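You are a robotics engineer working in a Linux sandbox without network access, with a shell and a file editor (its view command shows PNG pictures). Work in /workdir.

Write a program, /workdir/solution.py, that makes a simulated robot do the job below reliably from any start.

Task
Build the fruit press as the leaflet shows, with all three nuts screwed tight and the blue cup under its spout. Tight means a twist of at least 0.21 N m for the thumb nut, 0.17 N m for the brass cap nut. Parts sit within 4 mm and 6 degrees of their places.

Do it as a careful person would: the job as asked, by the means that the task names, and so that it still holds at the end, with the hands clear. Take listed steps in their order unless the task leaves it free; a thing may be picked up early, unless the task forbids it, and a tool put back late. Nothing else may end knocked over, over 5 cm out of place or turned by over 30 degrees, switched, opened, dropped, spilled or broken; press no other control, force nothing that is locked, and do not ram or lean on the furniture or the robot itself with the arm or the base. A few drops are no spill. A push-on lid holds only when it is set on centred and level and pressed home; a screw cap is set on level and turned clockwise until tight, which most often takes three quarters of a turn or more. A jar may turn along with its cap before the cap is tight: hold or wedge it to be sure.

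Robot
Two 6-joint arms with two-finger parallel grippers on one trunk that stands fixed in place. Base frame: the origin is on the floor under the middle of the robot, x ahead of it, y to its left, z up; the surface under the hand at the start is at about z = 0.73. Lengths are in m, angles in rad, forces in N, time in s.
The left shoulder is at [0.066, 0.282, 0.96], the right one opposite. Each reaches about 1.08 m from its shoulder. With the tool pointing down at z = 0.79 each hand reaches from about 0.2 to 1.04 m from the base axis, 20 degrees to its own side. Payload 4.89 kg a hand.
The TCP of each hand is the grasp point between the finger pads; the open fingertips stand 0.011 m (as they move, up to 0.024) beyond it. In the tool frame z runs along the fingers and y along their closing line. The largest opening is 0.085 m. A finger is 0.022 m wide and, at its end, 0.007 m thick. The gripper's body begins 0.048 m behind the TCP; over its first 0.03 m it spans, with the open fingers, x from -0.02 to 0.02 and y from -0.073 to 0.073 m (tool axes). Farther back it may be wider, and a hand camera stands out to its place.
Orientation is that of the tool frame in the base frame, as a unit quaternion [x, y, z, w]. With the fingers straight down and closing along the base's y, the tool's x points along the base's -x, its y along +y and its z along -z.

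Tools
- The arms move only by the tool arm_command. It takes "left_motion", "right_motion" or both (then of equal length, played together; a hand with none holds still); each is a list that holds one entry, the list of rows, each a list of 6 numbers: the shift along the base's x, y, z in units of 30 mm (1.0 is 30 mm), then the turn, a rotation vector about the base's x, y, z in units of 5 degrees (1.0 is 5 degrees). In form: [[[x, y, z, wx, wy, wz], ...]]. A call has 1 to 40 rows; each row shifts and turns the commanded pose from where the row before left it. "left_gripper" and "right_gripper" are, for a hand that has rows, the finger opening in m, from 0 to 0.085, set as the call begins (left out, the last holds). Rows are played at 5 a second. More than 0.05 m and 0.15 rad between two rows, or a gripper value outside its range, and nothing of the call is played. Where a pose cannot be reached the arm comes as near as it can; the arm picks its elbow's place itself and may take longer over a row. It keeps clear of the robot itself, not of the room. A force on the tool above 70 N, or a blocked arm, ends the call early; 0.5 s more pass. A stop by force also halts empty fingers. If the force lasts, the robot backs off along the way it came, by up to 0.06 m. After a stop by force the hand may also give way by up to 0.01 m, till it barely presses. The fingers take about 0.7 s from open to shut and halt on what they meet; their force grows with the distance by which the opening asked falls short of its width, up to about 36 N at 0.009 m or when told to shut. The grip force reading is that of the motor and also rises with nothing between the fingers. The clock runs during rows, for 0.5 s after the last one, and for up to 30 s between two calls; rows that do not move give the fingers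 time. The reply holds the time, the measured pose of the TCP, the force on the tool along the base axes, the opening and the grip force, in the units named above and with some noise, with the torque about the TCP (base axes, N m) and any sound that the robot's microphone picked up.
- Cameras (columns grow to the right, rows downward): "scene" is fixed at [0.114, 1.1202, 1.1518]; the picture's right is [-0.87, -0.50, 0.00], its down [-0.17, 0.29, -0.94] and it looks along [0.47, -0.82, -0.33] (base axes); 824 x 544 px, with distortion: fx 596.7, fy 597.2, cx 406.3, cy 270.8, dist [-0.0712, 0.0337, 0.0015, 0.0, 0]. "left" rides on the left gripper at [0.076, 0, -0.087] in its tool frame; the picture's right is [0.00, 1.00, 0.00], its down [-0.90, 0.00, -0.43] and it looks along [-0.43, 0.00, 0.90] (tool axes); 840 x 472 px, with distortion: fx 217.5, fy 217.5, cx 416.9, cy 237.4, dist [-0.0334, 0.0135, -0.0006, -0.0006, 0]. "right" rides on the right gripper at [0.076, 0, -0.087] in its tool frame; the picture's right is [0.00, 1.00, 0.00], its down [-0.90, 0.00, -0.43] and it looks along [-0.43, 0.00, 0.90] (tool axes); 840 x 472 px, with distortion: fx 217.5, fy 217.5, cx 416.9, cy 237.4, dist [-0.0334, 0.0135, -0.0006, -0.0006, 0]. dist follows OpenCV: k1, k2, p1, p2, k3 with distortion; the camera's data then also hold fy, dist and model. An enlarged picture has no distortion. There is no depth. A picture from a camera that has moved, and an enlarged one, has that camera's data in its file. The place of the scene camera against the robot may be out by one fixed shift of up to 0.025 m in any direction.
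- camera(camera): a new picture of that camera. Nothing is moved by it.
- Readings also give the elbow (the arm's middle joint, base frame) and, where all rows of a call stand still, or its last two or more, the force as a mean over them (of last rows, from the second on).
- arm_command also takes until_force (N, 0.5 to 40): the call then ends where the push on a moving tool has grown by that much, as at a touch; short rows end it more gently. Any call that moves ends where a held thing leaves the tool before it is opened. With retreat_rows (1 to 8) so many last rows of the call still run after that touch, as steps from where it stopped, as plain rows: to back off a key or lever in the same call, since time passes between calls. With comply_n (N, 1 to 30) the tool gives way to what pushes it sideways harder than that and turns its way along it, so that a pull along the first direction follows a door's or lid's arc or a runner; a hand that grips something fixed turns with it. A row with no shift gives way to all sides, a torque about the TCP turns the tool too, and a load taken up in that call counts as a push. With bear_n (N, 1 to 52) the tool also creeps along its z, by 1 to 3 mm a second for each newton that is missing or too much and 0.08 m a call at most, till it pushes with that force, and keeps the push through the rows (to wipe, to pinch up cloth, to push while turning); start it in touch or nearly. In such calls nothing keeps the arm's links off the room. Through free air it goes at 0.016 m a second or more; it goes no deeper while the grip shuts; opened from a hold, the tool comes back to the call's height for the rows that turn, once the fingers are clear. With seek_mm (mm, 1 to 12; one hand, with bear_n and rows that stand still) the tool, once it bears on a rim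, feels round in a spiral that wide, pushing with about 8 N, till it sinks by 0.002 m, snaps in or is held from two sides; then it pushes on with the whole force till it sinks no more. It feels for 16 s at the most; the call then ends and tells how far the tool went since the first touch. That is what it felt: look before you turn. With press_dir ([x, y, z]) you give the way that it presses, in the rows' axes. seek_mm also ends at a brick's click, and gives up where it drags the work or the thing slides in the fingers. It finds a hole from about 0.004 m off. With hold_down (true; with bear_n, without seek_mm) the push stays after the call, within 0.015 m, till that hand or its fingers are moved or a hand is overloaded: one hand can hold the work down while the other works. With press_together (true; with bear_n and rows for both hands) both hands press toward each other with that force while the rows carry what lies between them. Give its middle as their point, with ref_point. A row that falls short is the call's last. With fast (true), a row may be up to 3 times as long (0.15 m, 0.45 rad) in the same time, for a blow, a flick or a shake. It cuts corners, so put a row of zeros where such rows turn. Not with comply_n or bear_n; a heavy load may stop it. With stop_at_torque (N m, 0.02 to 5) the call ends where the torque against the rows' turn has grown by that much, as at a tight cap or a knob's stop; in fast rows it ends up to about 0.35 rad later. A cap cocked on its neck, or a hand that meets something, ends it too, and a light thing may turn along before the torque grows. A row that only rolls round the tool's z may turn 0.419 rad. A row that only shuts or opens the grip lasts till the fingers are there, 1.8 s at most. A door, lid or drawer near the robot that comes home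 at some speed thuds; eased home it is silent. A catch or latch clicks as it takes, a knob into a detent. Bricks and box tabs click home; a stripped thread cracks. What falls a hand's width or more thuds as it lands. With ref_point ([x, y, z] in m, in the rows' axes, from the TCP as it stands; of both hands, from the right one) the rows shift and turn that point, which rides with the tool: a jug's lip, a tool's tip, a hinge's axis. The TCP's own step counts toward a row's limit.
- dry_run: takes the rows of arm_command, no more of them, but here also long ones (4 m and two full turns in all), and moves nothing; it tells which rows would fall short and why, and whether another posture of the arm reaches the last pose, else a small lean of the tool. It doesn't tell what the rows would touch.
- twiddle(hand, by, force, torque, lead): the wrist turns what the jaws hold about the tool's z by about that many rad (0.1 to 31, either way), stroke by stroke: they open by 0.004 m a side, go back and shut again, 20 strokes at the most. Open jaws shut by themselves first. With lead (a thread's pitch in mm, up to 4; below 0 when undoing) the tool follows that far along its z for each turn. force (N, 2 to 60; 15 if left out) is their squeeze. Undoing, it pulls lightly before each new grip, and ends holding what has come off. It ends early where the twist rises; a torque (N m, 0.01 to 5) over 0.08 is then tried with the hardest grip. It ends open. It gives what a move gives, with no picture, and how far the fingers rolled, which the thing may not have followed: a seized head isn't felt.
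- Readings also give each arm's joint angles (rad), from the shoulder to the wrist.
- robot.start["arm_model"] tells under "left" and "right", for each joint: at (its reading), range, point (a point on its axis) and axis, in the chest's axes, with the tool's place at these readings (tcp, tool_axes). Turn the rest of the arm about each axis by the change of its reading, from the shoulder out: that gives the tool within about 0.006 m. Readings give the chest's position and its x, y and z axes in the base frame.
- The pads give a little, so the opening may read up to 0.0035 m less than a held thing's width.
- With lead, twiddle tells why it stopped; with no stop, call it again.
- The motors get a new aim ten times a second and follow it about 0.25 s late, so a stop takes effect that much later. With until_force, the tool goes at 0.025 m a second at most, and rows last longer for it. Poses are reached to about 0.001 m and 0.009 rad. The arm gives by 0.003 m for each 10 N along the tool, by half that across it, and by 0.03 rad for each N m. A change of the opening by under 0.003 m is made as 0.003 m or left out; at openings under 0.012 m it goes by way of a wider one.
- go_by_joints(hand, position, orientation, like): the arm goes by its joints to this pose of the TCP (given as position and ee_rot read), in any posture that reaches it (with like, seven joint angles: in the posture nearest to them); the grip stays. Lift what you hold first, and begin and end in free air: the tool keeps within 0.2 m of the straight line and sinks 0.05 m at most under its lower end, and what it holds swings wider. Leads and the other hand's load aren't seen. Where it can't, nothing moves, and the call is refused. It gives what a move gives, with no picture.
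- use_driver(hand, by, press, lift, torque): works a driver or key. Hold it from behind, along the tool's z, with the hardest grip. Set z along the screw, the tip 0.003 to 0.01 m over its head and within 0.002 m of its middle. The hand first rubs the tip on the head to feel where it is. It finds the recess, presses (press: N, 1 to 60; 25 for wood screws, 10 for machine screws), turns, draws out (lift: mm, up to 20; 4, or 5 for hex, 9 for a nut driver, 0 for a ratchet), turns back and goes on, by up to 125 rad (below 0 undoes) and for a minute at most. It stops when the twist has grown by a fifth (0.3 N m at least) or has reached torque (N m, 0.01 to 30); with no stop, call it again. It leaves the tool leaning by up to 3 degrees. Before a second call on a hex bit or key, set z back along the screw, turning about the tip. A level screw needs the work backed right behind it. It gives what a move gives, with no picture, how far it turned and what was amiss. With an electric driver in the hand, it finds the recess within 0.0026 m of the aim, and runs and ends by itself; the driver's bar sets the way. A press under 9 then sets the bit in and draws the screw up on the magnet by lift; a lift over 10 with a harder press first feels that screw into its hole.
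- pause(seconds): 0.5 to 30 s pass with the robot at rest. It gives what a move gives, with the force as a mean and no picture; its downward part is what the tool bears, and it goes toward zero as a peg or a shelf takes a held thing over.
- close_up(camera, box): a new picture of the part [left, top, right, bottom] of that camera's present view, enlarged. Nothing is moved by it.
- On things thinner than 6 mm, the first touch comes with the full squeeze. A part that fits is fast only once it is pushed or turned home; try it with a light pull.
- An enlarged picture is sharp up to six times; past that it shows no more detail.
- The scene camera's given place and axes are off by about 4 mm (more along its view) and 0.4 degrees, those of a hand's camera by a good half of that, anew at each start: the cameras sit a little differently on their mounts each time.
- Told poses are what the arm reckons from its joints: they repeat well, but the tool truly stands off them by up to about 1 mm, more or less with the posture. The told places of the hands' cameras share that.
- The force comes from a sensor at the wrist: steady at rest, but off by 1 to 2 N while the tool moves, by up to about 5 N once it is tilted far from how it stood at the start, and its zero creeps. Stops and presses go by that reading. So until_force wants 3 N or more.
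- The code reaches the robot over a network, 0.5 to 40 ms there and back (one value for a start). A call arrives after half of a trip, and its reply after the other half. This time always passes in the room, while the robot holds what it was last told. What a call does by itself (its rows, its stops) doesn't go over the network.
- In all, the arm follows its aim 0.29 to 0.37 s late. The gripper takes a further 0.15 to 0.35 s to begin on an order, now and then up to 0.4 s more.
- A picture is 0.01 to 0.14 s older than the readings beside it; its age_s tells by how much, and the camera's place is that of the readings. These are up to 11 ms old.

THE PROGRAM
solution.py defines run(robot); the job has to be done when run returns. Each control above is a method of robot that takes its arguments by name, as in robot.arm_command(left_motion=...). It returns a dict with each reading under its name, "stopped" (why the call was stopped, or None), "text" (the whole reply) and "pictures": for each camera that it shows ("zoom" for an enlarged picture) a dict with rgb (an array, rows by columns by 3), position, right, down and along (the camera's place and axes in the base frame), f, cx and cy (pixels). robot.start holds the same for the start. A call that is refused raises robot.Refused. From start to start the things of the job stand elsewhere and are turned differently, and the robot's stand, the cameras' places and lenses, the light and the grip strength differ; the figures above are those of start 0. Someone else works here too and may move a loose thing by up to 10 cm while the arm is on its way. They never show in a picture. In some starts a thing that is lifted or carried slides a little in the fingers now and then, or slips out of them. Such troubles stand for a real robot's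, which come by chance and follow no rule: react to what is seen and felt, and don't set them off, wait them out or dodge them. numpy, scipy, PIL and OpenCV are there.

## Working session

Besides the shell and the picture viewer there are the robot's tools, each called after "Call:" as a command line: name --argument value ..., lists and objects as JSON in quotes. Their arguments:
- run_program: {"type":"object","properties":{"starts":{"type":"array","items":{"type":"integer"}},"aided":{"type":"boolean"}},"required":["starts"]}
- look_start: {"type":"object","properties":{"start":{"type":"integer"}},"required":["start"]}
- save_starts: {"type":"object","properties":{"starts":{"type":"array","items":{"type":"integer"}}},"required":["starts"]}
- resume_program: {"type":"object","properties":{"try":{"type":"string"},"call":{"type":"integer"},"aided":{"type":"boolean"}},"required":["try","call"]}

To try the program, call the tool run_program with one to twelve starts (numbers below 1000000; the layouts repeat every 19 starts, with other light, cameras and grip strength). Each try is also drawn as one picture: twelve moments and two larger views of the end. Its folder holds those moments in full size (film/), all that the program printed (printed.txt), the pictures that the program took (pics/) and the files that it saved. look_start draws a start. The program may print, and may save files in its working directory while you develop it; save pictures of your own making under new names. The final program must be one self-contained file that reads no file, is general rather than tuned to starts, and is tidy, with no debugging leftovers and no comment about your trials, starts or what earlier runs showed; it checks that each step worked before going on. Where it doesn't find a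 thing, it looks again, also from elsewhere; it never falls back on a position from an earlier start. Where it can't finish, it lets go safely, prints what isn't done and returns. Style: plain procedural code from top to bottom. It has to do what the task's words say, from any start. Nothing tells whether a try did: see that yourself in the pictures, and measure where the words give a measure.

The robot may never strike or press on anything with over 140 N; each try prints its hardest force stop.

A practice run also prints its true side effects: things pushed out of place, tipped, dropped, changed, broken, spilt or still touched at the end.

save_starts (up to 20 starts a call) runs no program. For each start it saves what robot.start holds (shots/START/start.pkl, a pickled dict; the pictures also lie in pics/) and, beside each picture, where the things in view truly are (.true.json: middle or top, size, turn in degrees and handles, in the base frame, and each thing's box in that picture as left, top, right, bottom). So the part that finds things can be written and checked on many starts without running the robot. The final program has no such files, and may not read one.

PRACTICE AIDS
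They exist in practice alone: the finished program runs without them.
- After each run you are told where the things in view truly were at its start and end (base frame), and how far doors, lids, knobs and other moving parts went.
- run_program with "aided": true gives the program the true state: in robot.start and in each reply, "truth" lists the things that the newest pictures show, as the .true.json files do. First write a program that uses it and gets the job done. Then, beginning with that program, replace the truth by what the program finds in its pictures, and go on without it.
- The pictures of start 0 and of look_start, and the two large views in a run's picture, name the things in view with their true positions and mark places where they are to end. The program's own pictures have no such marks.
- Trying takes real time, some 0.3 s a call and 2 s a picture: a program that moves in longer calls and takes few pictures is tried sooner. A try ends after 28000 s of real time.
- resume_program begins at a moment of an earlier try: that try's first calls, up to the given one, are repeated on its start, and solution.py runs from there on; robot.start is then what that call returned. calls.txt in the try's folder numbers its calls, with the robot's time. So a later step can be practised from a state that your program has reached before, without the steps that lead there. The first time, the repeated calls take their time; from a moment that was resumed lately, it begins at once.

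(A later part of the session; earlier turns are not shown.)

```bash
cd /workdir; head -36 runs/063_start63/log.txt | cut -c1-220;  tail -n +37 runs/063_start63/log.txt | grep -vE '^    #|levelled|at grip|support' | cut -c1-220
```

```text
STEP 13 after call 307 real 0
---- rep 0
== hoop left call 307 rolls -0.02 -0.16
    #308 521s arm l n=20  [0.5461, 0.4942, 0.8398] F [0.1, 0.4, 1.5] w 0.0215 0.1 
    #309 522s arm l n=2 {'left_gripper': 0.069} [0.5461, 0.4942, 0.8398] F [0.7, 0.5, 1.6] w 0.0694 0.2 
    #311 524s arm l n=7  [0.5647, 0.427, 0.7897] F [0.6, 0.0, 1.3] w 0.0694 0.0 
  measured hoop [0.1 0.1 0.0 | 0.2 0.0 -0.0] 0.57 z 5.05
  levelled [0.0 0.1 0.1 | 0.0 0.0 -0.0] 0.57
    #313 526s arm l n=2  [0.5649, 0.4271, 0.773] F [0.3, 0.0, 1.5] w 0.0694 0.1 
    #314 527s arm l n=4 {'until_force': 4} [0.5651, 0.4268, 0.7654] F [0.2, 0.0, 3.8] w 0.0694 0.4 
  at grip [0.1 -0.4 0.5 | -0.3 0.7 -0.3]
    #315 529s arm l n=2 {'left_gripper': 0.08} [0.5648, 0.4269, 0.7644] F [0.5, 0.4, 0.0] w 0.0803 0.1 
    #316 530s arm l n=5  [0.5647, 0.4269, 0.7947] F [0.1, 0.2, -1.0] w 0.0803 0.1 
    #317 535s arm l n=19  [0.6154, 0.2012, 0.9521] F [0.5, 0.5, -0.4] w 0.0803 0.1 
  hold [-0.2 -0.1 2.0 | -0.1 -0.4 0.0] 0.74 0.74 0.75
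  support stand [-0.6 -0.5 0.0 | 0.0 0.0 -0.1] 0.65
    #321 537s arm l n=2  [0.6145, 0.2006, 0.9372] F [0.4, 0.4, 0.1] w 0.0803 0.0 
    #322 538s arm l n=2  [0.6145, 0.2005, 0.9289] F [0.7, 0.1, 0.0] w 0.0803 0.0 
    #323 540s arm l n=11 {'until_force': 10} [0.6157, 0.2005, 0.9116] F [1.0, 0.8, 0.7] w 0.0803 0.0 stopped in row 9 (left hand): TOUCH
  down [0.8 -0.2 3.2 | -0.1 0.6 -0.0]
    #324 542s arm l n=2 {'left_gripper': 0.069} [0.6147, 0.2008, 0.9118] F [0.2, 0.2, 0.7] w 0.069 0.0 
    #325 543s arm l n=4  [0.6147, 0.2006, 0.936] F [0.5, 0.2, 0.5] w 0.069 0.0 
    #327 545s arm l n=8  [0.6366, 0.2676, 0.9857] F [0.4, 0.2, 1.5] w 0.069 0.1 
  measured hoop [2.6 0.4 0.3 | 0.0 0.1 0.0] 0.69 z 151.27
  levelled [2.6 0.4 0.2 | 0.0 0.0 -0.0] 0.69
  misfit hoop 0.66
    #329 548s arm l n=8  [0.6172, 0.2004, 0.9361] F [0.6, 0.4, 1.4] w 0.069 0.1 
    #330 549s arm l n=2  [0.6175, 0.2015, 0.9184] F [0.5, 0.3, 1.7] w 0.069 0.2 
    #331 550s arm l n=4 {'until_force': 4} [0.6172, 0.2005, 0.9117] F [0.4, -0.1, 2.1] w 0.069 0.1 
  at grip [-0.0 -0.4 0.6 | 0.0 0.9 -0.5]
    #332 552s arm l n=2 {'left_gripper': 0.08} [0.6169, 0.2006, 0.9105] F [0.4, 0.1, -0.1] w 0.08 0.1 
    #333 553s arm l n=2  [0.6173, 0.2007, 0.9128] F [0.5, 0.1, -0.4] w 0.08 0.1 
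    #334 554s arm l n=4 {'until_force': 10} [0.6142, 0.2005, 0.9118] F [0.7, 0.5, -0.2] w 0.08 0.0 
    #335 556s arm l n=5 {'until_force': 10} [0.6155, 0.2006, 0.9078] F [2.3, 0.7, 7.5] w 0.0811 0.9 
  down [1.2 -0.0 -2.5 | 0.1 0.6 -0.4]
  measured hoop [1.7 1.4 0.4 | -0.4 0.2 -0.0] 0.74 z 151.39
  misfit hoop 0.57
truth placed H [1. 2. 0.] tilt 0 [0.881, 0.901] 49.4/1 49.6/1 50.3/0 50.8/0 50.0/0 50.2/0 49.6/0 50.3/0 49.4/0 49.0/0
truth lifted H [ 2.  2. 31.] tilt 1 [0.912, 0.933] 48.6/1! 50.6/0 50.3/0 50.8/0 50.0/0 50.2/0 49.6/0 50.3/0 49.4/0 50.0/0
  hold [0.6 -0.2 0.5 | 0.0 -0.1 -0.0] 0.05 0.05 0.06
SETBACK the hoop is not in the fingers any more call 349
  identified hoop 0.53 t2 0.33 t178 0.00 t14
  found again hoop [492.67 393.48 737.47] 2.31
---- rep 1
== hoop left call 362 rolls -0.02 -0.16
  measured hoop [0.0 0.1 0.0 | 0.0 0.1 -0.0] 0.61 z 7.52
  hold [-0.1 -0.2 1.1 | -0.4 -1.1 -0.0] 0.69 0.69 0.69
  down [0.6 -1.0 3.7 | -0.6 -0.3 0.1]
  measured hoop [-0.8 3.4 2.2 | -1.2 -1.6 0.0] 0.68 z 153.19
  misfit hoop 1.09
  down [-0.3 -0.0 -0.0 | -0.0 -0.7 -0.1]
  measured hoop [-1.0 3.3 1.1 | -1.1 -0.3 0.0] 0.77 z 152.11
  misfit hoop 0.95
  down [0.4 0.4 0.0 | 0.2 -0.6 -0.1]
  measured hoop [0.1 1.6 0.5 | -0.2 -0.3 0.0] 0.76 z 151.48
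  misfit hoop 0.44
truth placed H [0. 2. 0.] tilt 0 [0.881, 0.901] 50.0/0 49.3/1 48.4/3 49.4/1 50.0/0 50.2/0 49.6/0 49.6/1 227.2/90! 49.4/0
truth lifted H [ 0.  2. 31.] tilt 3 [0.908, 0.936] 50.0/0 50.3/0 50.3/0 50.8/0 48.0/3! 50.2/0 49.6/0 49.6/0 227.2/90! 49.4/0
  hold [1.3 0.6 2.0 | -0.2 0.7 -0.0] 0.04 0.09 0.09
SETBACK the hoop is not in the fingers any more call 416
  identified hoop 0.49 t43 0.31 t137 0.16 t142
  found again hoop [510.5  400.39 776.62] 42.84
---- rep 2
== hoop left call 429 rolls 0.09 -0.16
  measured hoop [-0.2 0.1 0.1 | -0.0 0.2 0.0] 0.68 z 46.73
  hold [-1.2 0.2 1.3 | 0.4 1.2 0.0] 0.76 0.77 0.77
  down [-0.0 0.5 5.0 | -0.2 -0.5 -0.0]
  hold [-2.5 1.3 0.9 | 0.2 0.6 0.0] 0.08 0.15 0.18
SETBACK the hoop is not in the fingers any more call 447
```

```bash
cd /workdir; awk '/truth placed/{f=1} f' runs/063_start63/log.txt | head -22 | cut -c1-200; ls runs/063_start63/ov | head -30 | tr '\n' ' '; P=runs/063_start63/pics; ls $P | grep png | head -30 | tr '\n' ' '
```

```text
truth placed H [1. 2. 0.] tilt 0 [0.881, 0.901] 49.4/1 49.6/1 50.3/0 50.8/0 50.0/0 50.2/0 49.6/0 50.3/0 49.4/0 49.0/0
    #342 565s arm l n=9  [0.6168, 0.2016, 0.9349] F [0.7, 0.6, 1.2] w 0.0679 0.0 
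    #343 566s arm l n=2  [0.6165, 0.2017, 0.9181] F [-0.1, 0.4, 2.3] w 0.0679 0.0 
    #344 567s arm l n=4 {'until_force': 4} [0.6165, 0.2018, 0.912] F [0.8, 0.6, 3.6] w 0.0683 0.4 
  at grip [0.1 -0.2 1.2 | 0.2 -0.0 0.1]
    #345 568s arm l n=2 {'left_gripper': 0.08} [0.6166, 0.2017, 0.9106] F [0.4, 0.2, 0.0] w 0.08 0.0 
    #346 571s arm l n=9  [0.6162, 0.2023, 0.9407] F [0.3, -0.1, -1.0] w 0.08 0.0 
truth lifted H [ 2.  2. 31.] tilt 1 [0.912, 0.933] 48.6/1! 50.6/0 50.3/0 50.8/0 50.0/0 50.2/0 49.6/0 50.3/0 49.4/0 50.0/0
    #348 576s arm l n=20  [0.5649, 0.4275, 0.8101] F [0.7, 0.4, 1.1] w 0.0803 0.0 
  hold [0.6 -0.2 0.5 | 0.0 -0.1 -0.0] 0.05 0.05 0.06
SETBACK the hoop is not in the fingers any more call 349
    #350 579s arm l n=12  [0.6096, 0.4278, 1.0305] F [0.2, 0.3, 0.8] w 0.0803 0.0 
    #351 580s arm l n=2 {'left_gripper': 0.085} [0.6096, 0.4278, 1.0304] F [0.0, 0.2, 0.5] w 0.085 0.0 
    #353 582s arm l n=7  [0.5795, 0.5179, 1.03] F [0.5, 0.4, 1.2] w 0.085 0.0 
    #355 585s arm l n=10  [0.5796, 0.338, 1.0297] F [0.2, 1.2, 1.3] w 0.085 0.1 
    #357 608s arm l n=9  [0.5382, 0.3938, 0.8964] F [0.3, 0.7, 1.8] w 0.085 0.1 
    #359 610s arm l n=7  [0.5079, 0.4836, 0.8967] F [0.2, 0.2, 1.0] w 0.085 0.1 
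    #361 613s arm l n=10  [0.5079, 0.3038, 0.8967] F [0.2, 1.0, 1.1] w 0.085 0.0 
  identified hoop 0.53 t2 0.33 t178 0.00 t14
  found again hoop [492.67 393.48 737.47] 2.31
---- rep 1
== hoop left call 362 rolls -0.02 -0.16
0312_mhoop_0.jpg 0312_mhoop_1.jpg 0318_holdhoop_0.jpg 0320_sethoop_0.jpg 0320_sethoop_1.jpg 0328_mhoop_0.jpg 0328_mhoop_1.jpg 0340_mhoop_0.jpg 0340_mhoop_1.jpg 0356_widehoop_0.jpg 0356_widehoop_1.jpg 0356_widehoop_2.jpg 0362_closehoop_0.jpg 0362_closehoop_1.jpg 0362_closehoop_2.jpg 0367_mhoop_0.jpg 0367_mhoop_1.jpg 0373_holdhoop_0.jpg 0375_sethoop_0.jpg 0375_sethoop_1.jpg 0383_mhoop_0.jpg 0383_mhoop_1.jpg 0395_mhoop_0.jpg 0395_mhoop_1.jpg 0407_mhoop_0.jpg 0407_mhoop_1.jpg 0423_widehoop_0.jpg 0423_widehoop_1.jpg 0423_widehoop_2.jpg 0429_closehoop_0.jpg 348_zoom.png 351_zoom.png 353_zoom.png 359_zoom.png 360_zoom.png 361_zoom.png 368_zoom.png 370_zoom.png 380_zoom.png 382_zoom.png 383_left.png 389_left.png 392_zoom.png 395_zoom.png 397_zoom.png 399_zoom.png 402_zoom.png 404_zoom.png 406_zoom.png 409_zoom.png 411_zoom.png 418_zoom.png 419_zoom.png 420_zoom.png 426_zoom.png 428_zoom.png 438_zoom.png 440_zoom.png 451_zoom.png 453_zoom.png 
```

```bash
cd /workdir; ls; wc -l src/*; cat dev/cfg.json; ls dev | head -80
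```

```text
dev
m.png
m1.png
m2.png
m3.png
pics
runs
shots
solution.py
src
start0
   40 src/00_head.py
  138 src/10_geometry.py
  149 src/20_parts.py
  163 src/30_vision.py
  155 src/35_search.py
  128 src/40_room.py
  183 src/45_motion.py
  245 src/50_find.py
  401 src/55_handle.py
  241 src/57_recover.py
  129 src/60_run.py
 1972 total
{"first":13,"last":12,"from":"044_start63","post":"p_h7.py","limit":1500,"reps":5}
D17.pkl
F2.pkl
L17.pkl
S17.pkl
base0.py
build.py
cfg.json
clean.py
draw.py
ds.py
ed.py
eng.py
fit2.py
fit3.py
fit4.py
fitL.py
fitR.py
hooks.py
lg.sh
mem.txt
mont.py
names.py
p_drag.py
p_fing.py
p_floor.py
p_h0.py
p_h1.py
p_h2.py
p_h3.py
p_h4.py
p_h5.py
p_h6.py
p_h7.py
p_hoop.py
p_hoop2.py
p_hoop3.py
p_hoop4.py
p_id.py
p_small.py
shapefit.py
slips.py
solution_clean_v7.py
src_v1
src_v2
src_v3
src_v4
src_v5
src_v6_before
src_v7
t_a.py
t_arm.py
t_b.py
t_cal.py
t_chroma.py
t_close.py
t_close2.py
t_close3.py
t_col.py
t_cup.py
t_drop.py
t_fall.py
t_fing.py
t_hold.py
t_id.py
t_id2.py
t_id3.py
t_id4.py
t_id5.py
t_idv.py
t_lean.py
t_map.py
t_nov.py
t_ov.py
t_plan.py
t_reach.py
t_search.py
t_sim.py
t_surv.py
t_tray.py
t_tray2.py
```

```bash
cd /workdir; cat src/00_head.py src/10_geometry.py src/20_parts.py
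```

```text
"""Builds the fruit press in the leaflet's order, finding every part with the hand cameras.

Poses are 4 x 4 frames in the base frame (m, rad). A part's frame has its origin under its middle; the stand's x runs
along its posts and its -y through the gap for the spout."""
from functools import lru_cache
from itertools import chain, islice, product

import cv2
import numpy as np
from numpy.linalg import inv, norm
from scipy.spatial import ConvexHull
from scipy.spatial.transform import Rotation

HANDS = ("left", "right")
SIDE = {"left": 1, "right": -1}
OPEN = 0.085

STATE = {}     # the robot, the table's height, the full squeeze, extra room for the arms, the planner's leanings
READINGS = {}  # the robot's newest readings
AIM = {}       # hand: the commanded pose
BASE = {}      # hand: where the arm's base axis meets its shoulder's height
LENS = {}      # hand: the camera's wide picture, for its lens data
BALANCE = {}   # hand: the colour gains that make white things white
CAMERA = {}    # hand: the camera's told pose in the tool frame
MOUNT = {}     # hand: the calibrated correction to that pose
WORLD = {}     # name: pose of each part that is not in a hand
HELD = {}      # hand: (name, pose in the tool frame)
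HOME = {}      # name: the pose in which the part last stood on the table or a tray
LOST = {}      # name: the spot near which a part has gone missing
BUILT = {}     # name of each part that is in place: what it sits on


class Setback(Exception):
    """A step did not work out and may be tried again."""


class DeadEnd(Exception):
    """There is no use in trying a step again."""


# ---------------------------------------------------------------- frames

def frame(position=(0, 0, 0), yaw=0.0):
    """A level frame at this position, turned by yaw about the vertical."""
    T = np.eye(4)
    T[:2, :2] = [[np.cos(yaw), -np.sin(yaw)], [np.sin(yaw), np.cos(yaw)]]
    T[:3, 3] = position
    return T


def at(x=0.0, y=0.0, z=0.0, degrees=0.0):
    """The same from millimetres and degrees."""
    return frame((x / 1000, y / 1000, z / 1000), np.radians(degrees))


def twist(x):
    """The frame for a shift x[:3] and a rotation vector x[3:6]."""
    T = frame(x[:3])
    T[:3, :3] = cv2.Rodrigues(np.array(x[3:6], float))[0]
    return T


def shifted(T, dx=0.0, dy=0.0, dz=0.0):
    return frame((dx, dy, dz)) @ T


def apply(T, points):
    return np.asarray(points, float) @ T[:3, :3].T + T[:3, 3]


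def yaw_of(T):
    return np.arctan2(T[1, 0] - T[0, 1], T[0, 0] + T[1, 1])


def tilt_of(T):
    return np.arccos(np.clip(T[2, 2], -1, 1))


def turn_between(A, B):
    return Rotation.from_matrix(B[:3, :3] @ A[:3, :3].T).as_rotvec()


def wrap(angle, period=2 * np.pi):
    return (angle + period / 2) % period - period / 2


def apart(A, B):
    """Level distance between two frames."""
    return norm(A[:2, 3] - B[:2, 3])


def outside(spots, points):
    """How far each spot lies outside the outline of these points, seen from above."""
    outline = ConvexHull(points[:, :2]).equations
    return (spots[:, :2] @ outline[:, :2].T + outline[:, 2]).max(1)


# ---------------------------------------------------------------- shapes, as unions of convex solids (mm)

def lathe(profile, x=0.0, y=0.0, sides=36, phase=0.0):
    """Corners of a convex solid of revolution; profile lists (radius, height)."""
    a = np.radians(phase) + np.arange(sides) * 2 * np.pi / sides
    return np.vstack([np.c_[x + r * np.cos(a), y + r * np.sin(a), a * 0 + z] for r, z in profile])


def rod(radius, z0, z1, x=0.0, y=0.0, sides=36):
    return lathe([(radius, z0), (radius, z1)], x, y, sides)


def block(x0, x1, y0, y1, z0, z1):
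    return np.array([(x, y, z) for x in (x0, x1) for y in (y0, y1) for z in (z0, z1)], float)


def turned(points, degrees):
    return apply(frame(yaw=np.radians(degrees)), points)


def wall(profile, angles, x=0.0):
    """A ring's segments between these angles; profile is its convex cross-section."""
    section = np.array([(r, 0, z) for r, z in profile], float)
    return [np.vstack([turned(section, a), turned(section, b)]) + (x, 0, 0) for a, b in zip(angles, angles[1:])]


def tube(r0, r1, z0, z1, angles, x=0.0):
    return wall([(r0, z0), (r1, z0), (r1, z1), (r0, z1)], angles, x)


def planes_of(hull):
    return hull.equations[np.unique(hull.equations.round(5), axis=0, return_index=True)[1]]


def ball_round(points):
    middle = (points.min(0) + points.max(0)) / 2
    return np.r_[middle, norm(points - middle, axis=1).max()]


def shape(solids, spacing, plain=()):
    """Points along the outer edges of the solids; the plain solids hide edges but have none."""
    corners = [np.asarray(s, float) / 1000 for s in list(solids) + list(plain)]
    hulls = [ConvexHull(points) for points in corners]
    bodies = [planes_of(hull) for hull in hulls]
    rows = []
    for k, hull in enumerate(hulls[:len(solids)]):
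        normals = hull.equations[:, :3]
        for i, (triangle, neighbours) in enumerate(zip(hull.simplices, hull.neighbors)):
            for c, j in enumerate(neighbours):
                if j > i and normals[i] @ normals[j] < 0.9999:
                    a, b = corners[k][np.delete(triangle, c)]
                    count = max(1, int(round(norm(b - a) * 1000 / spacing)))
                    rows += [np.r_[a + (b - a) * (m + 0.5) / count, (b - a) / norm(b - a), normals[i], normals[j], k]
                             for m in range(count)]
    rows = np.array(rows).reshape(-1, 13)
    for k, planes in enumerate(bodies):
        rows = rows[(rows[:, 12] == k) | ((rows[:, :3] @ planes[:, :3].T + planes[:, 3]).max(1) > 5e-5)]
    return {"points": rows[:, :3], "tangents": rows[:, 3:6], "n1": rows[:, 6:9], "n2": rows[:, 9:12],
            "bodies": bodies, "balls": np.array([ball_round(points) for points in corners]),
            "solids": corners, "corners": np.vstack(corners)}


def near_sight_lines(points, eye, balls):
    """Whether the lines from the points to the eye pass through the balls; one of the two may be a single one."""
    rays = eye - points
    t = np.clip(((balls[..., :3] - points) * rays).sum(-1) / (rays * rays).sum(-1), 0, 1)
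    return norm(points + t[:, None] * rays - balls[..., :3], axis=1) < balls[..., 3]


def hidden(points, eye, model):
    """Which points the model hides from the eye; all are given in its frame."""
    out = np.zeros(len(points), bool)
    if len(points):
        ball = ball_round(points)
        for k in np.flatnonzero(near_sight_lines(ball[:3], eye, model["balls"] + (0, 0, 0, ball[3]))):
            near = np.flatnonzero(~out & near_sight_lines(points, eye, model["balls"][k]))
            normals, offsets = model["bodies"][k][:, :3].T, model["bodies"][k][:, 3]
            slope = (eye - points[near]) @ normals
            t = -(points[near] @ normals + offsets) / np.where(np.abs(slope) < 1e-12, 1e-12, slope)
            out[near] = np.where(slope <= -1e-12, t, 0).max(1) < np.where(slope > -1e-12, t, 1).min(1)
    return out

# ---------------------------------------------------------------- the parts

POST_X, POST_TOP, STUD_TOP, PLATE_TOP, UNDERSIDE = 106, 200, 232, 70, 59.6
PAN_FLOOR, SLOT_FLOOR, SLOT_RADIUS, FLOOR_TOP, HOOP_SEAT = 4, 5, 48.6, 21, 77
CUP_OUT = 125
RACK = [(x, y) for y in (-35, 35) for x in range(-112, 113, 56)]
TRAY_TOP = 0.005
STAVE = np.vstack([block(-12, 12, -4.5, 4.5, 2.2, 85.8), block(-10.9, 10.9, -3.4, 3.4, 0, 88)])


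def arc(count, start=0, end=360):
    return np.linspace(start, end, count + 1)


def ring_wall(angles):
    return wall([(78.8, PLATE_TOP), (86.2, PLATE_TOP), (86.2, 80), (81.2, 80), (78.8, 77)], angles)


def stand_shape():
    solids = [np.vstack([rod(29.3, UNDERSIDE, PLATE_TOP - 0.7, x, y, 24)
                         for x in (-98.3, 98.3) for y in (-60.3, 60.3)])]
    solids += ring_wall(arc(28, -79.2, 259.2))
    for x in (-POST_X, POST_X):
        solids += [rod(12, PLATE_TOP, 77.7, x), rod(8, 77.7, POST_TOP, x), rod(3.9, POST_TOP, 226.5, x, sides=16),
                   lathe([(3.2, 226.5), (3.2, STUD_TOP - 1), (2.2, STUD_TOP)], x, sides=16)]
    return shape(solids, 5, [rod(13, 0, UNDERSIDE - 2, x, y, 12) for x in (-100.5, 100.5) for y in (-65.5, 65.5)])


def tray_shape():
    section = np.array([(r, 0, z) for r in (12, 15) for z in (0, 9)], float)
    bends = ((145, 161, 0), (-145, 161, 0), (-145, -161, 0), (145, -161, 0))
    sections = [turned(section, 90 * k + a) + bend for k, bend in enumerate(bends) for a in (0, 45, 90)]
    return shape([np.vstack(pair) for pair in zip(sections, np.roll(sections, 1, 0))], 6,
                 [block(-155, 155, -171, 171, 0, 1000 * TRAY_TOP)])


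def pan_shape():
    solids = wall([(72.8, 0), (77.8, 0), (77.8, 22.3), (75.2, 22.3), (72.8, 19.2)], arc(28, -80.1, 260.1))
    solids += [block(x - 1.35, x + 1.35, -119.6, -73.2, 0, 16) for x in (-10.95, 10.95)]
    section = ((60.6, PAN_FLOOR), (66, PAN_FLOOR), (66, 12.3), (63, 12.3), (60.6, 8))
    lug = [(x, y, z) for x in (-12, 12) for y, z in section]
    solids += [turned(lug, 72 * k) for k in range(5)]
    return shape(solids, 4, [rod(72.5, 0, PAN_FLOOR), block(-9.6, 9.6, -119.6, -70, 0, PAN_FLOOR)])


def floor_shape():
    k = 1 / np.cos(np.pi / 10)
    solids = wall([(54.5 * k, 0), (59.8 * k, 0), (59.8 * k, 21), (56.5 * k, 21), (54.5 * k, 18)], arc(10))
    solids.append(lathe([(43.7 * k, 0), (43.7 * k, 21.5)], sides=10))
    return shape(solids, 4, [lathe([(57 * k, 0), (57 * k, SLOT_FLOOR)], sides=10)])


def bar_shape():
    solids = [block(-96, 96, -9, 9, 2, 17.6), rod(17.9, 0, 28), rod(7.2, 28, 68.5, sides=24), rod(11, 68.5, 72.5),
              lathe([(7.5, 72.5), (7.5, 86.3), (5.3, 88.2)], sides=4), rod(2.8, 88.2, 100, sides=16)]
    for x in (-POST_X, POST_X):
        solids += tube(4.6, 13.9, 0, 20.3, arc(24), x)
    return shape(solids, 3)


def wheel_shape():
    ball = lathe([(4.1, 0), (8, 4.4), (8, 11.6), (4.1, 16)], 50, sides=12)
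    spoke = rod(4.4, 14, 44, sides=12)[:, ::-1] + (0, 0, 8)
    return shape(tube(8.25, 18.8, 0, 16, arc(4)) + [turned(s, 90 * k) for k in range(4) for s in (ball, spoke)], 3)


def part(model, colour, level, symmetry):
    """level: height (mm) of the outline that is searched for; symmetry: equal turns in a circle, 0 if round."""
    return dict(model, colour=colour, level=level / 1000, symmetry=symmetry)


PARTS = {
    "stand": part(stand_shape(), "red", PLATE_TOP, 2),
    "tray": part(tray_shape(), "grey", 9, 2),
    "cup": part(shape(wall([(25, 0), (28.9, 54), (25.7, 54), (22, 0)], arc(36)), 4, [rod(23, 0, 3)]), "blue", 54, 0),
    "pan": part(pan_shape(), "grey", 19.5, 1),
    "floor": part(floor_shape(), "dark", 21, 10),
    "stave": part(shape([STAVE], 2), "wood", 88, 2),
    "rack": part(shape([STAVE + (x, y, 0) for x, y in RACK], 3,
                       [block(x - 15.5, x + 15.5, y - 8, y + 8, 0, 22) for x, y in RACK]), "wood", 88, 2),
    "hoop": part(shape(wall([(60.6, 0), (61.4, 0), (61.4, 20), (45.5, 20), (45.5, 16)], arc(48)), 4), "grey", 20, 0),
    "plunger": part(shape([rod(42.5, 0, 16), lathe([(16, 16), (16, 88), (14, 90)]), rod(11.9, 90, 91)], 4),
                    "wood", 16, 0),
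    "crossbar": part(bar_shape(), "red", 19, 2),
    "thumb nut": part(shape([lathe([(14.7, 6.3), (14.7, 19), (13.1, 21)]), rod(9, 0, 6.3), rod(4, -0.1, 1)], 2),
                      "dark", 18, 0),
    "handwheel": part(wheel_shape(), "red or dark", 14, 4),
    "cap nut": part(shape([lathe([(12.2, 0), (12.2, 16.1), (8.55, 20.3)]), rod(3, -0.1, 1)], 2), "brass", 17, 0),
}
# kind: the tilts (degrees) at which a fallen part can come to lie; at the first it lies on its side
FALLS = {"cup": (86, 180), "stave": (90, 60, 30), "hoop": (180,), "plunger": (110, 180), "crossbar": (95,),
         "thumb nut": (90, 43, 180), "cap nut": (90, 131, 180)}
RING_BACK = shape(ring_wall(arc(4, 66, 114)), 2)
RING_BACK = dict(RING_BACK, **{key: RING_BACK[key][np.abs(RING_BACK["points"][:, 0]) < 0.012]
                               for key in ("points", "tangents", "n1", "n2")})
FIXTURES = {"holder": shape([np.vstack([rod(4, 0, 22, x, y, 8) for x in (-11.5, 11.5) for y in (-4, 4)])], 4),
            "leaflet": shape([], 1, [block(0.37 * z, 200, -240, 240, 0, z + 15) for z in range(0, 280, 15)])}


def kind_of(name):
    return name.rstrip(" 0123456789")


def model_of(name):
    return FIXTURES.get(kind_of(name)) or PARTS[kind_of(name)]


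def corners_of(name, T):
    return apply(T, model_of(name)["corners"])


def resting(name, tilt):
    """The part's poses on a level top at this tilt (degrees), each in a level frame under its middle."""
    rests = []
    for spin in (0, 90) if kind_of(name) == "stave" and tilt else (0,):
        T = twist((0, 0, 0, np.radians(tilt), 0, 0)) @ at(degrees=spin)
        low, high = (limit(corners_of(name, T), axis=0) for limit in (np.min, np.max))
        rests.append(frame(-np.r_[(low + high)[:2] / 2, low[2]]) @ T)
    return rests


def rests_of(name):
    return [np.eye(4)] + [T for tilt in FALLS.get(kind_of(name), ()) for T in resting(name, tilt)]


def scenery(*without):
    return [(model_of(name), T) for name, T in WORLD.items() if name not in without]


def fingertip(width):
    """How far the fingertips stand beyond the TCP at this opening."""
    return np.sqrt(0.05715 ** 2 - (width / 2 - 0.0052) ** 2) - 0.0330


@lru_cache(None)
def hand_shape(width_mm):
    """The gripper with its camera, in the tool frame."""
    half, tip = width_mm / 2, fingertip(width_mm / 1000) * 1000
    elbow = 64 + half * 0.28
    finger = [block(-11, 11, half, half + 7, tip - 38, tip), block(-8.5, 8.5, half + 6, half + 13, tip - 42, tip - 6),
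              np.vstack([block(-19, 19, half, half + 29, tip - 52, tip - 41), block(-19, 19, 5, elbow, -98, tip - 85)])]
    body = np.vstack([block(-19, 19, -18, 18, -60, -48), block(-19, 19, -42, 42, -105, -78)])
    return shape([], 1, finger + [f * (1, -1, 1) for f in finger] + [body, rod(39, -200, -97, sides=12),
                                                                   block(-54, -30, -25, 25, -128, -81)])


CAMERA_BODY = shape([], 1, [block(59, 100, -25, 25, -118, -78)])
```

```bash
cd /workdir; cat src/55_handle.py
```

```text
# ---------------------------------------------------------------- taking parts and setting them down

# kind: the grip's offset along the part's y, the fingertips' height, the opening, the width (mm), the turn (degrees)
GRIPS = {
    "stand": (82, 71.5, 26, 8.3, 0),
    "cup": (0, 36, 76, 57, 0),
    "pan": (75.4, 5.5, 16, 5.7, 0),
    "floor": (-57.6, 15.2, 11, 5.7, 0),
    "stave": (0, 66, 22, 9, 0),
    "hoop": (0, 17.5, 69, 80, 0),
    "plunger": (0, 68, 48, 32, 0),
    "crossbar": (0, 74, 26, 10.6, 45),
    "thumb nut": (0, 6, 44, 29.8, 0),
    "handwheel": (0, 3.5, 46, 34.7, 45),
    "cap nut": (0, 4, 39, 24.8, 0),
}
# kind: the height (mm) on its axis at which a fallen part is taken, and the opening and width for closing along its x
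ACROSS = {"cup": (44, 76, 57), "stave": (76, 34, 24), "plunger": (62, 48, 32), "crossbar": (43, 34, 14.4),
          "thumb nut": (13.5, 44, 29.8), "cap nut": (8.5, 39, 24.8)}
STOPS_ABOVE = {"pan": 0.005, "stave": 0.004, "hoop": 0.002, "thumb nut": 0.007, "handwheel": 0.001, "cap nut": 0.005}
NEARLY = 3.5  # up to this misfit a part is corrected where it is
THREADS = {"thumb nut": (1.25, 0.30), "cap nut": (1.0, 0.25)}  # pitch (mm) and tightening torque (N m)


def widths_of(name, grip=DOWN):
    """The opening for reaching round the part, and its width in the grip."""
    kind = kind_of(name)
    if kind == "stave" and grip[2, 2] > -0.95:
        return np.ptp(STAVE @ grip[:3, 1]) / 1000 + np.array([0.007, 0])
    return np.divide(ACROSS[kind][1:] if kind in ACROSS and abs(grip[0, 1]) > 0.9 else GRIPS[kind][2:4], 1000)


def grips_of(name):
    """The tool's poses for the grip, in the part's frame.

    The pan is taken between two of its lugs. A finger gets only 6 mm into a slot of the floor; leaning outward puts
    the other one lower on the wall, by as much as lets the squeeze balance the floor's weight. The hoop hangs level on
    the backs of the fingers, spread inside it. The crossbar is taken by the square on its screw. On flat faces the
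    hand may slant, to add to its reach or to keep off a post."""
    y, tip, _, width, turn = GRIPS[kind_of(name)]
    lean = np.clip((165 / STATE["squeeze"] - 3) / 17, 0.07, 0.24) if name == "floor" else 0
    slants = {"crossbar": (0, 0.26, -0.26), "stave": (0, 0.2, -0.2)}.get(kind_of(name), (0,))
    return [at(degrees=bearing) @ at(0, y, tip - 14.5 * lean) @ twist((0, 0, 0, lean, 0, 0))
            @ at(0, 0, 11 * abs(slant), turn + flip) @ twist((0, 0, 0, 0, slant, 0))
            @ at(z=1000 * fingertip(width / 1000)) @ DOWN
            for bearing in {"pan": (-36, 36), "crossbar": (0, 90)}.get(name, (0,))
            for flip in (0, 180) for slant in slants]


def cross_grip(name, inset, turn, height, slant, side, flip):
    """A grip that is slanted against the part's axis, which passes by inset (mm) inside a corner of the pads."""
    grip = at(z=height, degrees=turn) @ twist((0, 0, 0, 0, np.radians(slant), 0))
    return grip @ at(side * (11 - inset), 0, 1000 * fingertip(widths_of(name, grip @ DOWN)[1]) - inset, flip) @ DOWN


def cross_grips(name):
    """Grips for a fallen part, the firmest first."""
    stave = kind_of(name) == "stave"
    slants = (45, 55, 35, 25, 65, 90, 115, 125, 135, 145, 155)
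    return [cross_grip(name, *choice) for choice in product(
        (8, 5.5, 3.5, 2), (90, 0) if stave else (90,), [ACROSS[kind_of(name)][0]], slants, (1, -1), (0, 180))]


def odd_grips(name):
    """A scatter of grips for a stave in a tight place: anywhere along it, shallow, or askew to its faces."""
    dice = STATE["dice"]
    for _ in range(6000):
        turn, half_width, half_depth, play_in = ((0, 4.5, 12, 40), (90, 12, 4.5, 15))[dice.random() < 0.7]
        skew, slant, overlap = dice.triangular(-play_in, 0, play_in), dice.uniform(25, 155), dice.uniform(4, 9)
        (c, c_slant), (s, s_slant) = np.abs([f(np.radians([skew, slant])) for f in (np.cos, np.sin)])
        inset = (overlap - half_depth * c + half_width * s) / (c_slant + s_slant)
        yield cross_grip(name, inset, turn + skew, dice.uniform(44, 83), slant, dice.choice((1, -1)),
                         dice.choice((0, 180)))


def equal_turns(name):
    return turns(1 if name == "stand" else model_of(name)["symmetry"] or 24)


def equal_poses(name, T):
    return [T @ turn for turn in equal_turns(name)]


def hover_height(name):
    """How far above its grip the hand waits while it looks."""
    return model_of(name)["corners"][:, 2].max() - GRIPS[kind_of(name)][1] / 1000 + 0.022


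def raised(T):
    return bool(T[2, 3] > STATE["table"] + 0.05)


def fallen(name):
    return kind_of(name) in ACROSS and tilt_of(WORLD[name]) > 0.5


def in_press(name, T):
    """Whether the pose is at or just over one of the part's places in the press."""
    places = [WORLD[support] @ place for kind, support, place, _, _ in leaflet_steps()
              if kind == kind_of(name) and support in WORLD]
    return raised(T) and any(tilt_of(T) < 0.3 and apart(T, P) < 0.012 and T[2, 3] < P[2, 3] + 0.04 for P in places)


def grip_pose(name, T, grip):
    """The tool's pose for the grip; on the pan, a finger meets the stand's ring before the pan is down."""
    return shifted(T @ grip, dz=0.005 * (name == "pan" and in_press(name, T)))


def backed(goal, T, distance):
    """The tool's pose on its way in to the goal; to a tilted part at T it goes along the part or between the pads."""
    up = np.array([0, 0, 1.0])
    if tilt_of(T) > 0.06:
        up = T[:3, 2] if goal[:3, 2] @ T[:3, 2] < -0.95 else up - goal[2, 1] * goal[:3, 1]
    return shifted(goal, *distance * up / norm(up))


def ranked(hand, name, poses, grip, lift):
    """(cost, index) of the part's poses at which this grip has room, the easiest first."""
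    wide, narrow = widths_of(name, grip)
    without = [name] + list(BUILT) * in_press(name, poses[0])
    options = []
    for k, pose in enumerate(poses):
        T, bottom = grip_pose(name, pose, grip), corners_of(name, pose)[:, 2].min()
        if T[2, 2] > -0.45 or apply(T, hand_points(round(narrow * 1000)))[:, 2].min() < bottom + 0.0007:
            continue
        if arm_points(hand, shifted(T, dz=lift), 0.01) is None:
            continue
        if headroom(hand, T, wide, height_map(STATE["margin"], *without)) < 0:
            continue
        if tilt_of(pose) < 0.15 or headroom(hand, T, 0, height_map(0, *without)) > -0.002:
            tight = [headroom(hand, T, wide, height_map(margin, *without)) < 0 for margin in (0.005, 0.012)]
            lean, roll = posture(hand, T)
            stretched = arm_points(hand, shifted(T, dz=lift), 0.03) is None
            cost = abs(roll - STATE["roll"]) + 12 * norm(lean) + 3 * tight[0] + 1.5 * tight[1] + 4 * stretched
            options.append((cost, k))
    return sorted(options)


def plan(hand, name, start, goals, entry, grips=None):
    """The easiest way for this hand from start to one of the goals: (cost, pose, grip, the goal's index) or None."""
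    sources = equal_poses(name, start)
    ways = []
    for grip in grips or grips_of(name):
        picks = ranked(hand, name, sources, grip, hover_height(name))
        places = ranked(hand, name, goals, grip, entry + 0.025) if picks else []
        ways += [(a + b, sources[i], grip, j) for a, i in picks[:2] for b, j in places[:2]]
    for cost, source, grip, j in sorted(ways, key=lambda way: way[0]):
        if route(hand, shifted(source @ grip, dz=0.03), shifted(goals[j] @ grip, dz=entry + 0.025),
                 widths_of(name, grip)[1], (name, inv(grip)), margins=(0.018,)):
            return cost, source, grip, j
    return None


def viewpoints(hand, name, hover):
    """A pose beside the hover, if there is room for one, and the hover itself."""
    heights, width = height_map(0.015), widths_of(name)[0]
    for T in [shifted(hover @ frame((0, y, 0)), dz=dz) for dz in (0.05, 0.1, 0.15, 0.02) for y in (0.07, -0.07)]:
        if headroom(hand, T, width, heights) > 0.015 and arm_points(hand, T, 0.012) is not None:
            if route(hand, hover, T, width, margins=(0.018,)):
                return [T, hover]
    return [hover]


def refit(views, model, T, slack, others):
    """The fit from T or, if that is clearly better, from the likeliest pose near it; and its score."""
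    close = fit(views, model, T, slack, NEAR, others)
    wide = fit(views, model, likeliest(views, model, T, nearby(model), others), slack, FAR, others)
    return wide if wide[1] > close[1] + 0.04 else close


def relocate(name, T):
    """Records a part's new pose, and takes along what is built on it."""
    move = T @ inv(WORLD[name])
    WORLD[name] = T
    for other, support in BUILT.items():
        if support == name and other != "cup":
            relocate(other, move @ WORLD[other])


def lose(name):
    """Marks a part as one that has to be looked for anew."""
    LOST[name] = apply(WORLD.pop(name), model_of(name)["corners"].mean(0))[:2]


def measure(hand, name, T, stops):
    """Views the part, thought to be at T, from these stops, and records its pose; it is lost if it is not there."""
    model, others = model_of(name), scenery(name)
    views = []
    for stop in stops:
        if norm(stop - AIM[hand]) > 0.01:
            travel(hand, stop)
        views.append(look_at(hand, name, T))
    found, quality = refit(views, model, T, FREE, others)
    if raised(T) and quality < SURE:
        askew = tumble(views, model, T, others)
        found, quality = askew if askew[1] > quality + 0.08 else (found, quality)
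    note("  measured", name, _mm(T, found), quality, "z", (found[2, 3] - STATE["table"]) * 1000)
    if tilt_of(found) * model["corners"][:, 0].max() < 0.001:
        level = fit(views, model, frame(found[:3, 3], yaw_of(found)), UPRIGHT, NEAR[1:], others)
        found, quality = level if level[1] > 0.8 * quality else (found, quality)
        note("  levelled", _mm(T, found), quality)
    keep("m" + name, views, [(model, found)], others)
    if quality < FOUND or score(views[-1:], model, found, others) < 0.8 * FOUND:
        lose(name)
        raise Setback(f"the {kind_of(name)} is not where it should be")
    WORLD[name] = found
    return found


def grasp(hand, name, goal):
    """Goes down round the part to the tool pose goal, and takes hold of it."""
    T = WORLD[name]
    wide, narrow = widths_of(name, inv(T) @ goal)
    glide(hand, backed(goal, T, hover_height(name) - 0.017))
    deeper, pace = (0.001, 0.0012) if name == "floor" else (0.0, 0.004)
    glide(hand, backed(goal, T, -deeper), pace, until_force=4)
    note("  at grip", _mm(goal, tool(hand)))
    if tool(hand)[2, 3] > goal[2, 3] + 0.003:
        glide(hand, backed(goal, T, hover_height(name)))
        raise Setback(f"the fingers did not get round the {kind_of(name)}")
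    set_fingers(hand, squeezed(name))
    if not (0.005 if kind_of(name) == "stave" else narrow - 0.0045) < opening(hand) < narrow + 0.0025:
        set_fingers(hand, wide)
        glide(hand, backed(goal, T, hover_height(name)), 0.01)
        raise Setback(f"the fingers did not close well on the {kind_of(name)}")
    HELD[hand] = (name, frame((inv(tool(hand)) @ goal)[:3, 3] * (1, 0, 1)) @ inv(goal) @ WORLD.pop(name))


def pick(hand, name, source, grip):
    """Looks at the part once more and takes hold of it."""
    take_turn(hand)
    stops = viewpoints(hand, name, backed(source @ grip, source, hover_height(name)))
    travel(hand, stops[0], widths_of(name, grip)[0])
    T = measure(hand, name, source, stops)
    if not ranked(hand, name, [T], grip, 0.02):
        raise Setback(f"the {kind_of(name)} needs another grip")
    if not raised(T) and tilt_of(T) < 0.1:
        HOME[name] = T
    grasp(hand, name, grip_pose(name, T, grip))


def measure_hold(hand):
    """Finds anew how the part sits in the fingers, where it may have slid or sagged."""
    name, hold = HELD[hand]
    model, before, others = model_of(name), tool(hand) @ hold, scenery()
    views = [look(hand, np.vstack([apply(shifted(before, dz=dz), model["corners"]) for dz in (0, -0.008)]))]
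    pinch = inv(hold) @ frame((0, 0, 0.015))
    sag = 0.06 * (GRIPS[kind_of(name)][0] != 0)
    slack = (0.001, 0.001, 0.003, sag, 0.05, 0.04 * (kind_of(name) != "stave"))
    slides = [pinch @ twist((0, 0, dz, rx, ry, 0)) @ inv(pinch) for dz in np.arange(-2, 13) * 0.001
              for rx in np.unique(np.arange(-7, 8) * sag / 2) for ry in np.arange(-4, 5) * 0.035]
    fits = [fit(views, model, before, np.minimum(slack, [0.0005] * 3 + [0.005] * 3), NEAR[1:], others, pinch),
            fit(views, model, before, slack, NEAR, others, pinch),
            fit(views, model, likeliest(views, model, before, slides, others, 0.0007), slack, NEAR, others, pinch)]
    T, quality = fits[np.argmax([quality - doubt for (_, quality), doubt in zip(fits, (0, 0.04, 0.08))])]
    note("  hold", _mm(before, T), *[q for _, q in fits])
    if name == "hoop" and quality < FOUND:
        raise dropped(hand)
    HELD[hand] = (name, inv(tool(hand)) @ T)
    keep("hold" + name, views, [(model, tool(hand) @ HELD[hand][1])], others)


def carry(hand, T):
    """Brings the held part to this pose and sees how it sits in the fingers there."""
    travel(hand, T @ inv(HELD[hand][1]))
    measure_hold(hand)


def lower(hand, T, entry):
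    """Lowers the held part to the pose T till it bears; tells how far above T it has stopped."""
    name, hold = HELD[hand]
    goal = T @ inv(hold)
    mouth = WORLD["hoop"] if name == "plunger" and raised(T) else T
    for height in (entry + 0.012, entry + 0.004):
        if tool(hand)[2, 3] > goal[2, 3] + height:
            glide(hand, shifted(goal, *(mouth - T)[:2, 3], height))
    glide(hand, shifted(goal, dz=-0.006), 0.003, until_force=10 if raised(T) else 4)
    note("  down", _mm(goal, tool(hand)))
    return tool(hand)[2, 3] - goal[2, 3]


def let_go(hand):
    name, hold = HELD.pop(hand)
    WORLD[name] = tool(hand) @ hold
    set_fingers(hand, widths_of(name, inv(hold))[0])
    rise(hand, hover_height(name), 0.01)


def sight_support(hand, support, place):
    """Finds anew where the support is, while the held part hangs over its place on it."""
    name, hold = HELD[hand]
    corners = model_of(name)["corners"]
    foot = apply(WORLD[support] @ place, corners[corners[:, 2] < 0.025])
    views = [look_at(hand, support, WORLD[support]),
             look(hand, np.vstack([foot + offset for offset in rod(0.02, -0.01, 0.01, sides=4)]))]
    model, others = model_of(support), scenery(support) + [(model_of(name), tool(hand) @ hold)]
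    T, quality = refit(views, model, WORLD[support], (0.002, 0.002, 0, 0, 0, 0.01), others)
    note("  support", support, _mm(WORLD[support], T), quality)
    keep("set" + name, views, [(model, T), others[-1]], others[:-1])
    if quality < 0.8 * FOUND:
        raise Setback(f"the {support} is not where it should be")
    relocate(support, T)


def set_on(hand, support, place, entry):
    """Lowers the held part to its place, which is given in the support's frame."""
    name = HELD[hand][0]
    for x, y in ((0, 0), (0, 0), (1, 0), (-1, 0), (0, 1), (0, -1)):
        carry(hand, shifted(WORLD[support] @ place, dz=entry + 0.025))
        if name != "cup":
            sight_support(hand, support, place)
        if lower(hand, WORLD[support] @ place @ at(x, y), entry) < STOPS_ABOVE.get(kind_of(name), 0) + 0.0025:
            return
    raise Setback(f"the {kind_of(name)} does not go down to its place")


def misfit(name, T, goal):
    """How far the part is off, as a share of what the task allows; a raised edge counts as well."""
    corners = model_of(name)["corners"]
    middle = (0, 0, corners[:, 2].max() / 2)
    lifted = (apply(T, corners) - apply(frame(goal[:3, 3], yaw_of(T)), corners))[:, 2].max()
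    angle = norm(turn_between(T, goal)) if model_of(name)["symmetry"] else tilt_of(T)
    return max(norm(apply(T, middle) - apply(goal, middle)) / 0.004, angle / np.radians(6), lifted / 0.005)


def regrip(hand, name):
    """Takes a part that is nearly in place again, by its highest side; returns the turn by which it then counts."""
    T = WORLD[name]
    ways = [(cost - 1000 * (T @ turn @ grip)[2, 3], turn, grip) for grip in grips_of(name)
            for cost, k in ranked(hand, name, equal_poses(name, T), grip, 0.03)
            for turn in [equal_turns(name)[k]]]
    if not ways:
        raise Setback(f"the {kind_of(name)} cannot be taken again")
    _, turn, grip = min(ways, key=lambda way: way[0])
    target = grip_pose(name, T @ turn, grip)
    WORLD[name] = T @ turn
    travel(hand, shifted(target, dz=hover_height(name)), widths_of(name)[0])
    grasp(hand, name, target)
    return turn


def nudge(hand, name, goal):
    """Sets a part right that is nearly in place."""
    yaw = yaw_of(goal if model_of(name)["symmetry"] else WORLD[name])
    turn = regrip(hand, name)
    goal = frame(goal[:3, 3], yaw) @ turn
    rise(hand, 0.002)
    glide(hand, shifted(goal @ inv(HELD[hand][1]), dz=0.002), 0.003, until_force=10)
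    lower(hand, goal, 0.01)
    let_go(hand)
    WORLD[name] = WORLD[name] @ inv(turn)


def settle(hand, name, goal):
    """Looks how the part has come to rest, and corrects it until it sits well within what is allowed."""
    for allowed in (0.55, 0.6, 0.7, 0.8, 0.9):
        error = misfit(name, measure(hand, name, goal, viewpoints(hand, name, AIM[hand])[::-1]), goal)
        note("  misfit", name, error)
        if error < allowed:
            WORLD[name] = frame(np.r_[WORLD[name][:2, 3], goal[2, 3]], yaw_of(WORLD[name]))
            return
        if error > NEARLY or allowed == 0.9:
            break
        nudge(hand, name, goal)
    raise Setback(f"the {kind_of(name)} has not come to rest in its place")


def twiddle(hand, pitch, torque):
    """Turns a nut on, or off with a pitch below 0, until something stops it; returns what did."""
    for _ in range(5):
        stopped = call("twiddle", hand=hand, by=31 * np.sign(pitch), force=25, torque=torque, lead=pitch)["stopped"]
        AIM[hand] = tool(hand)
        if stopped:
            break
    return stopped or ""


def screw(hand, name, goal):
    """Turns the held nut down until it is tight on its seat; one that binds on the way is taken off again."""
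    _, hold = HELD.pop(hand)
    pitch, torque = THREADS[kind_of(name)]
    for _ in range(3):
        tight = "torque asked" in twiddle(hand, pitch, torque)
        HELD[hand] = (name, hold)
        let_go(hand)
        T = measure(hand, name, WORLD[name], viewpoints(hand, name, AIM[hand])[::-1])
        note("  nut", tight, _mm(goal, T))
        seated = apart(T, goal) < 0.003 and T[2, 3] < goal[2, 3] + 0.002
        if tight and seated:
            return
        if apart(T, goal) > 0.003:
            break
        regrip(hand, name)
        _, hold = HELD.pop(hand)
        if tight:
            twiddle(hand, -pitch, 2 * torque)
            HELD[hand] = (name, hold)
            break
    raise Setback(f"the {kind_of(name)} has not come down tight on its seat")
```

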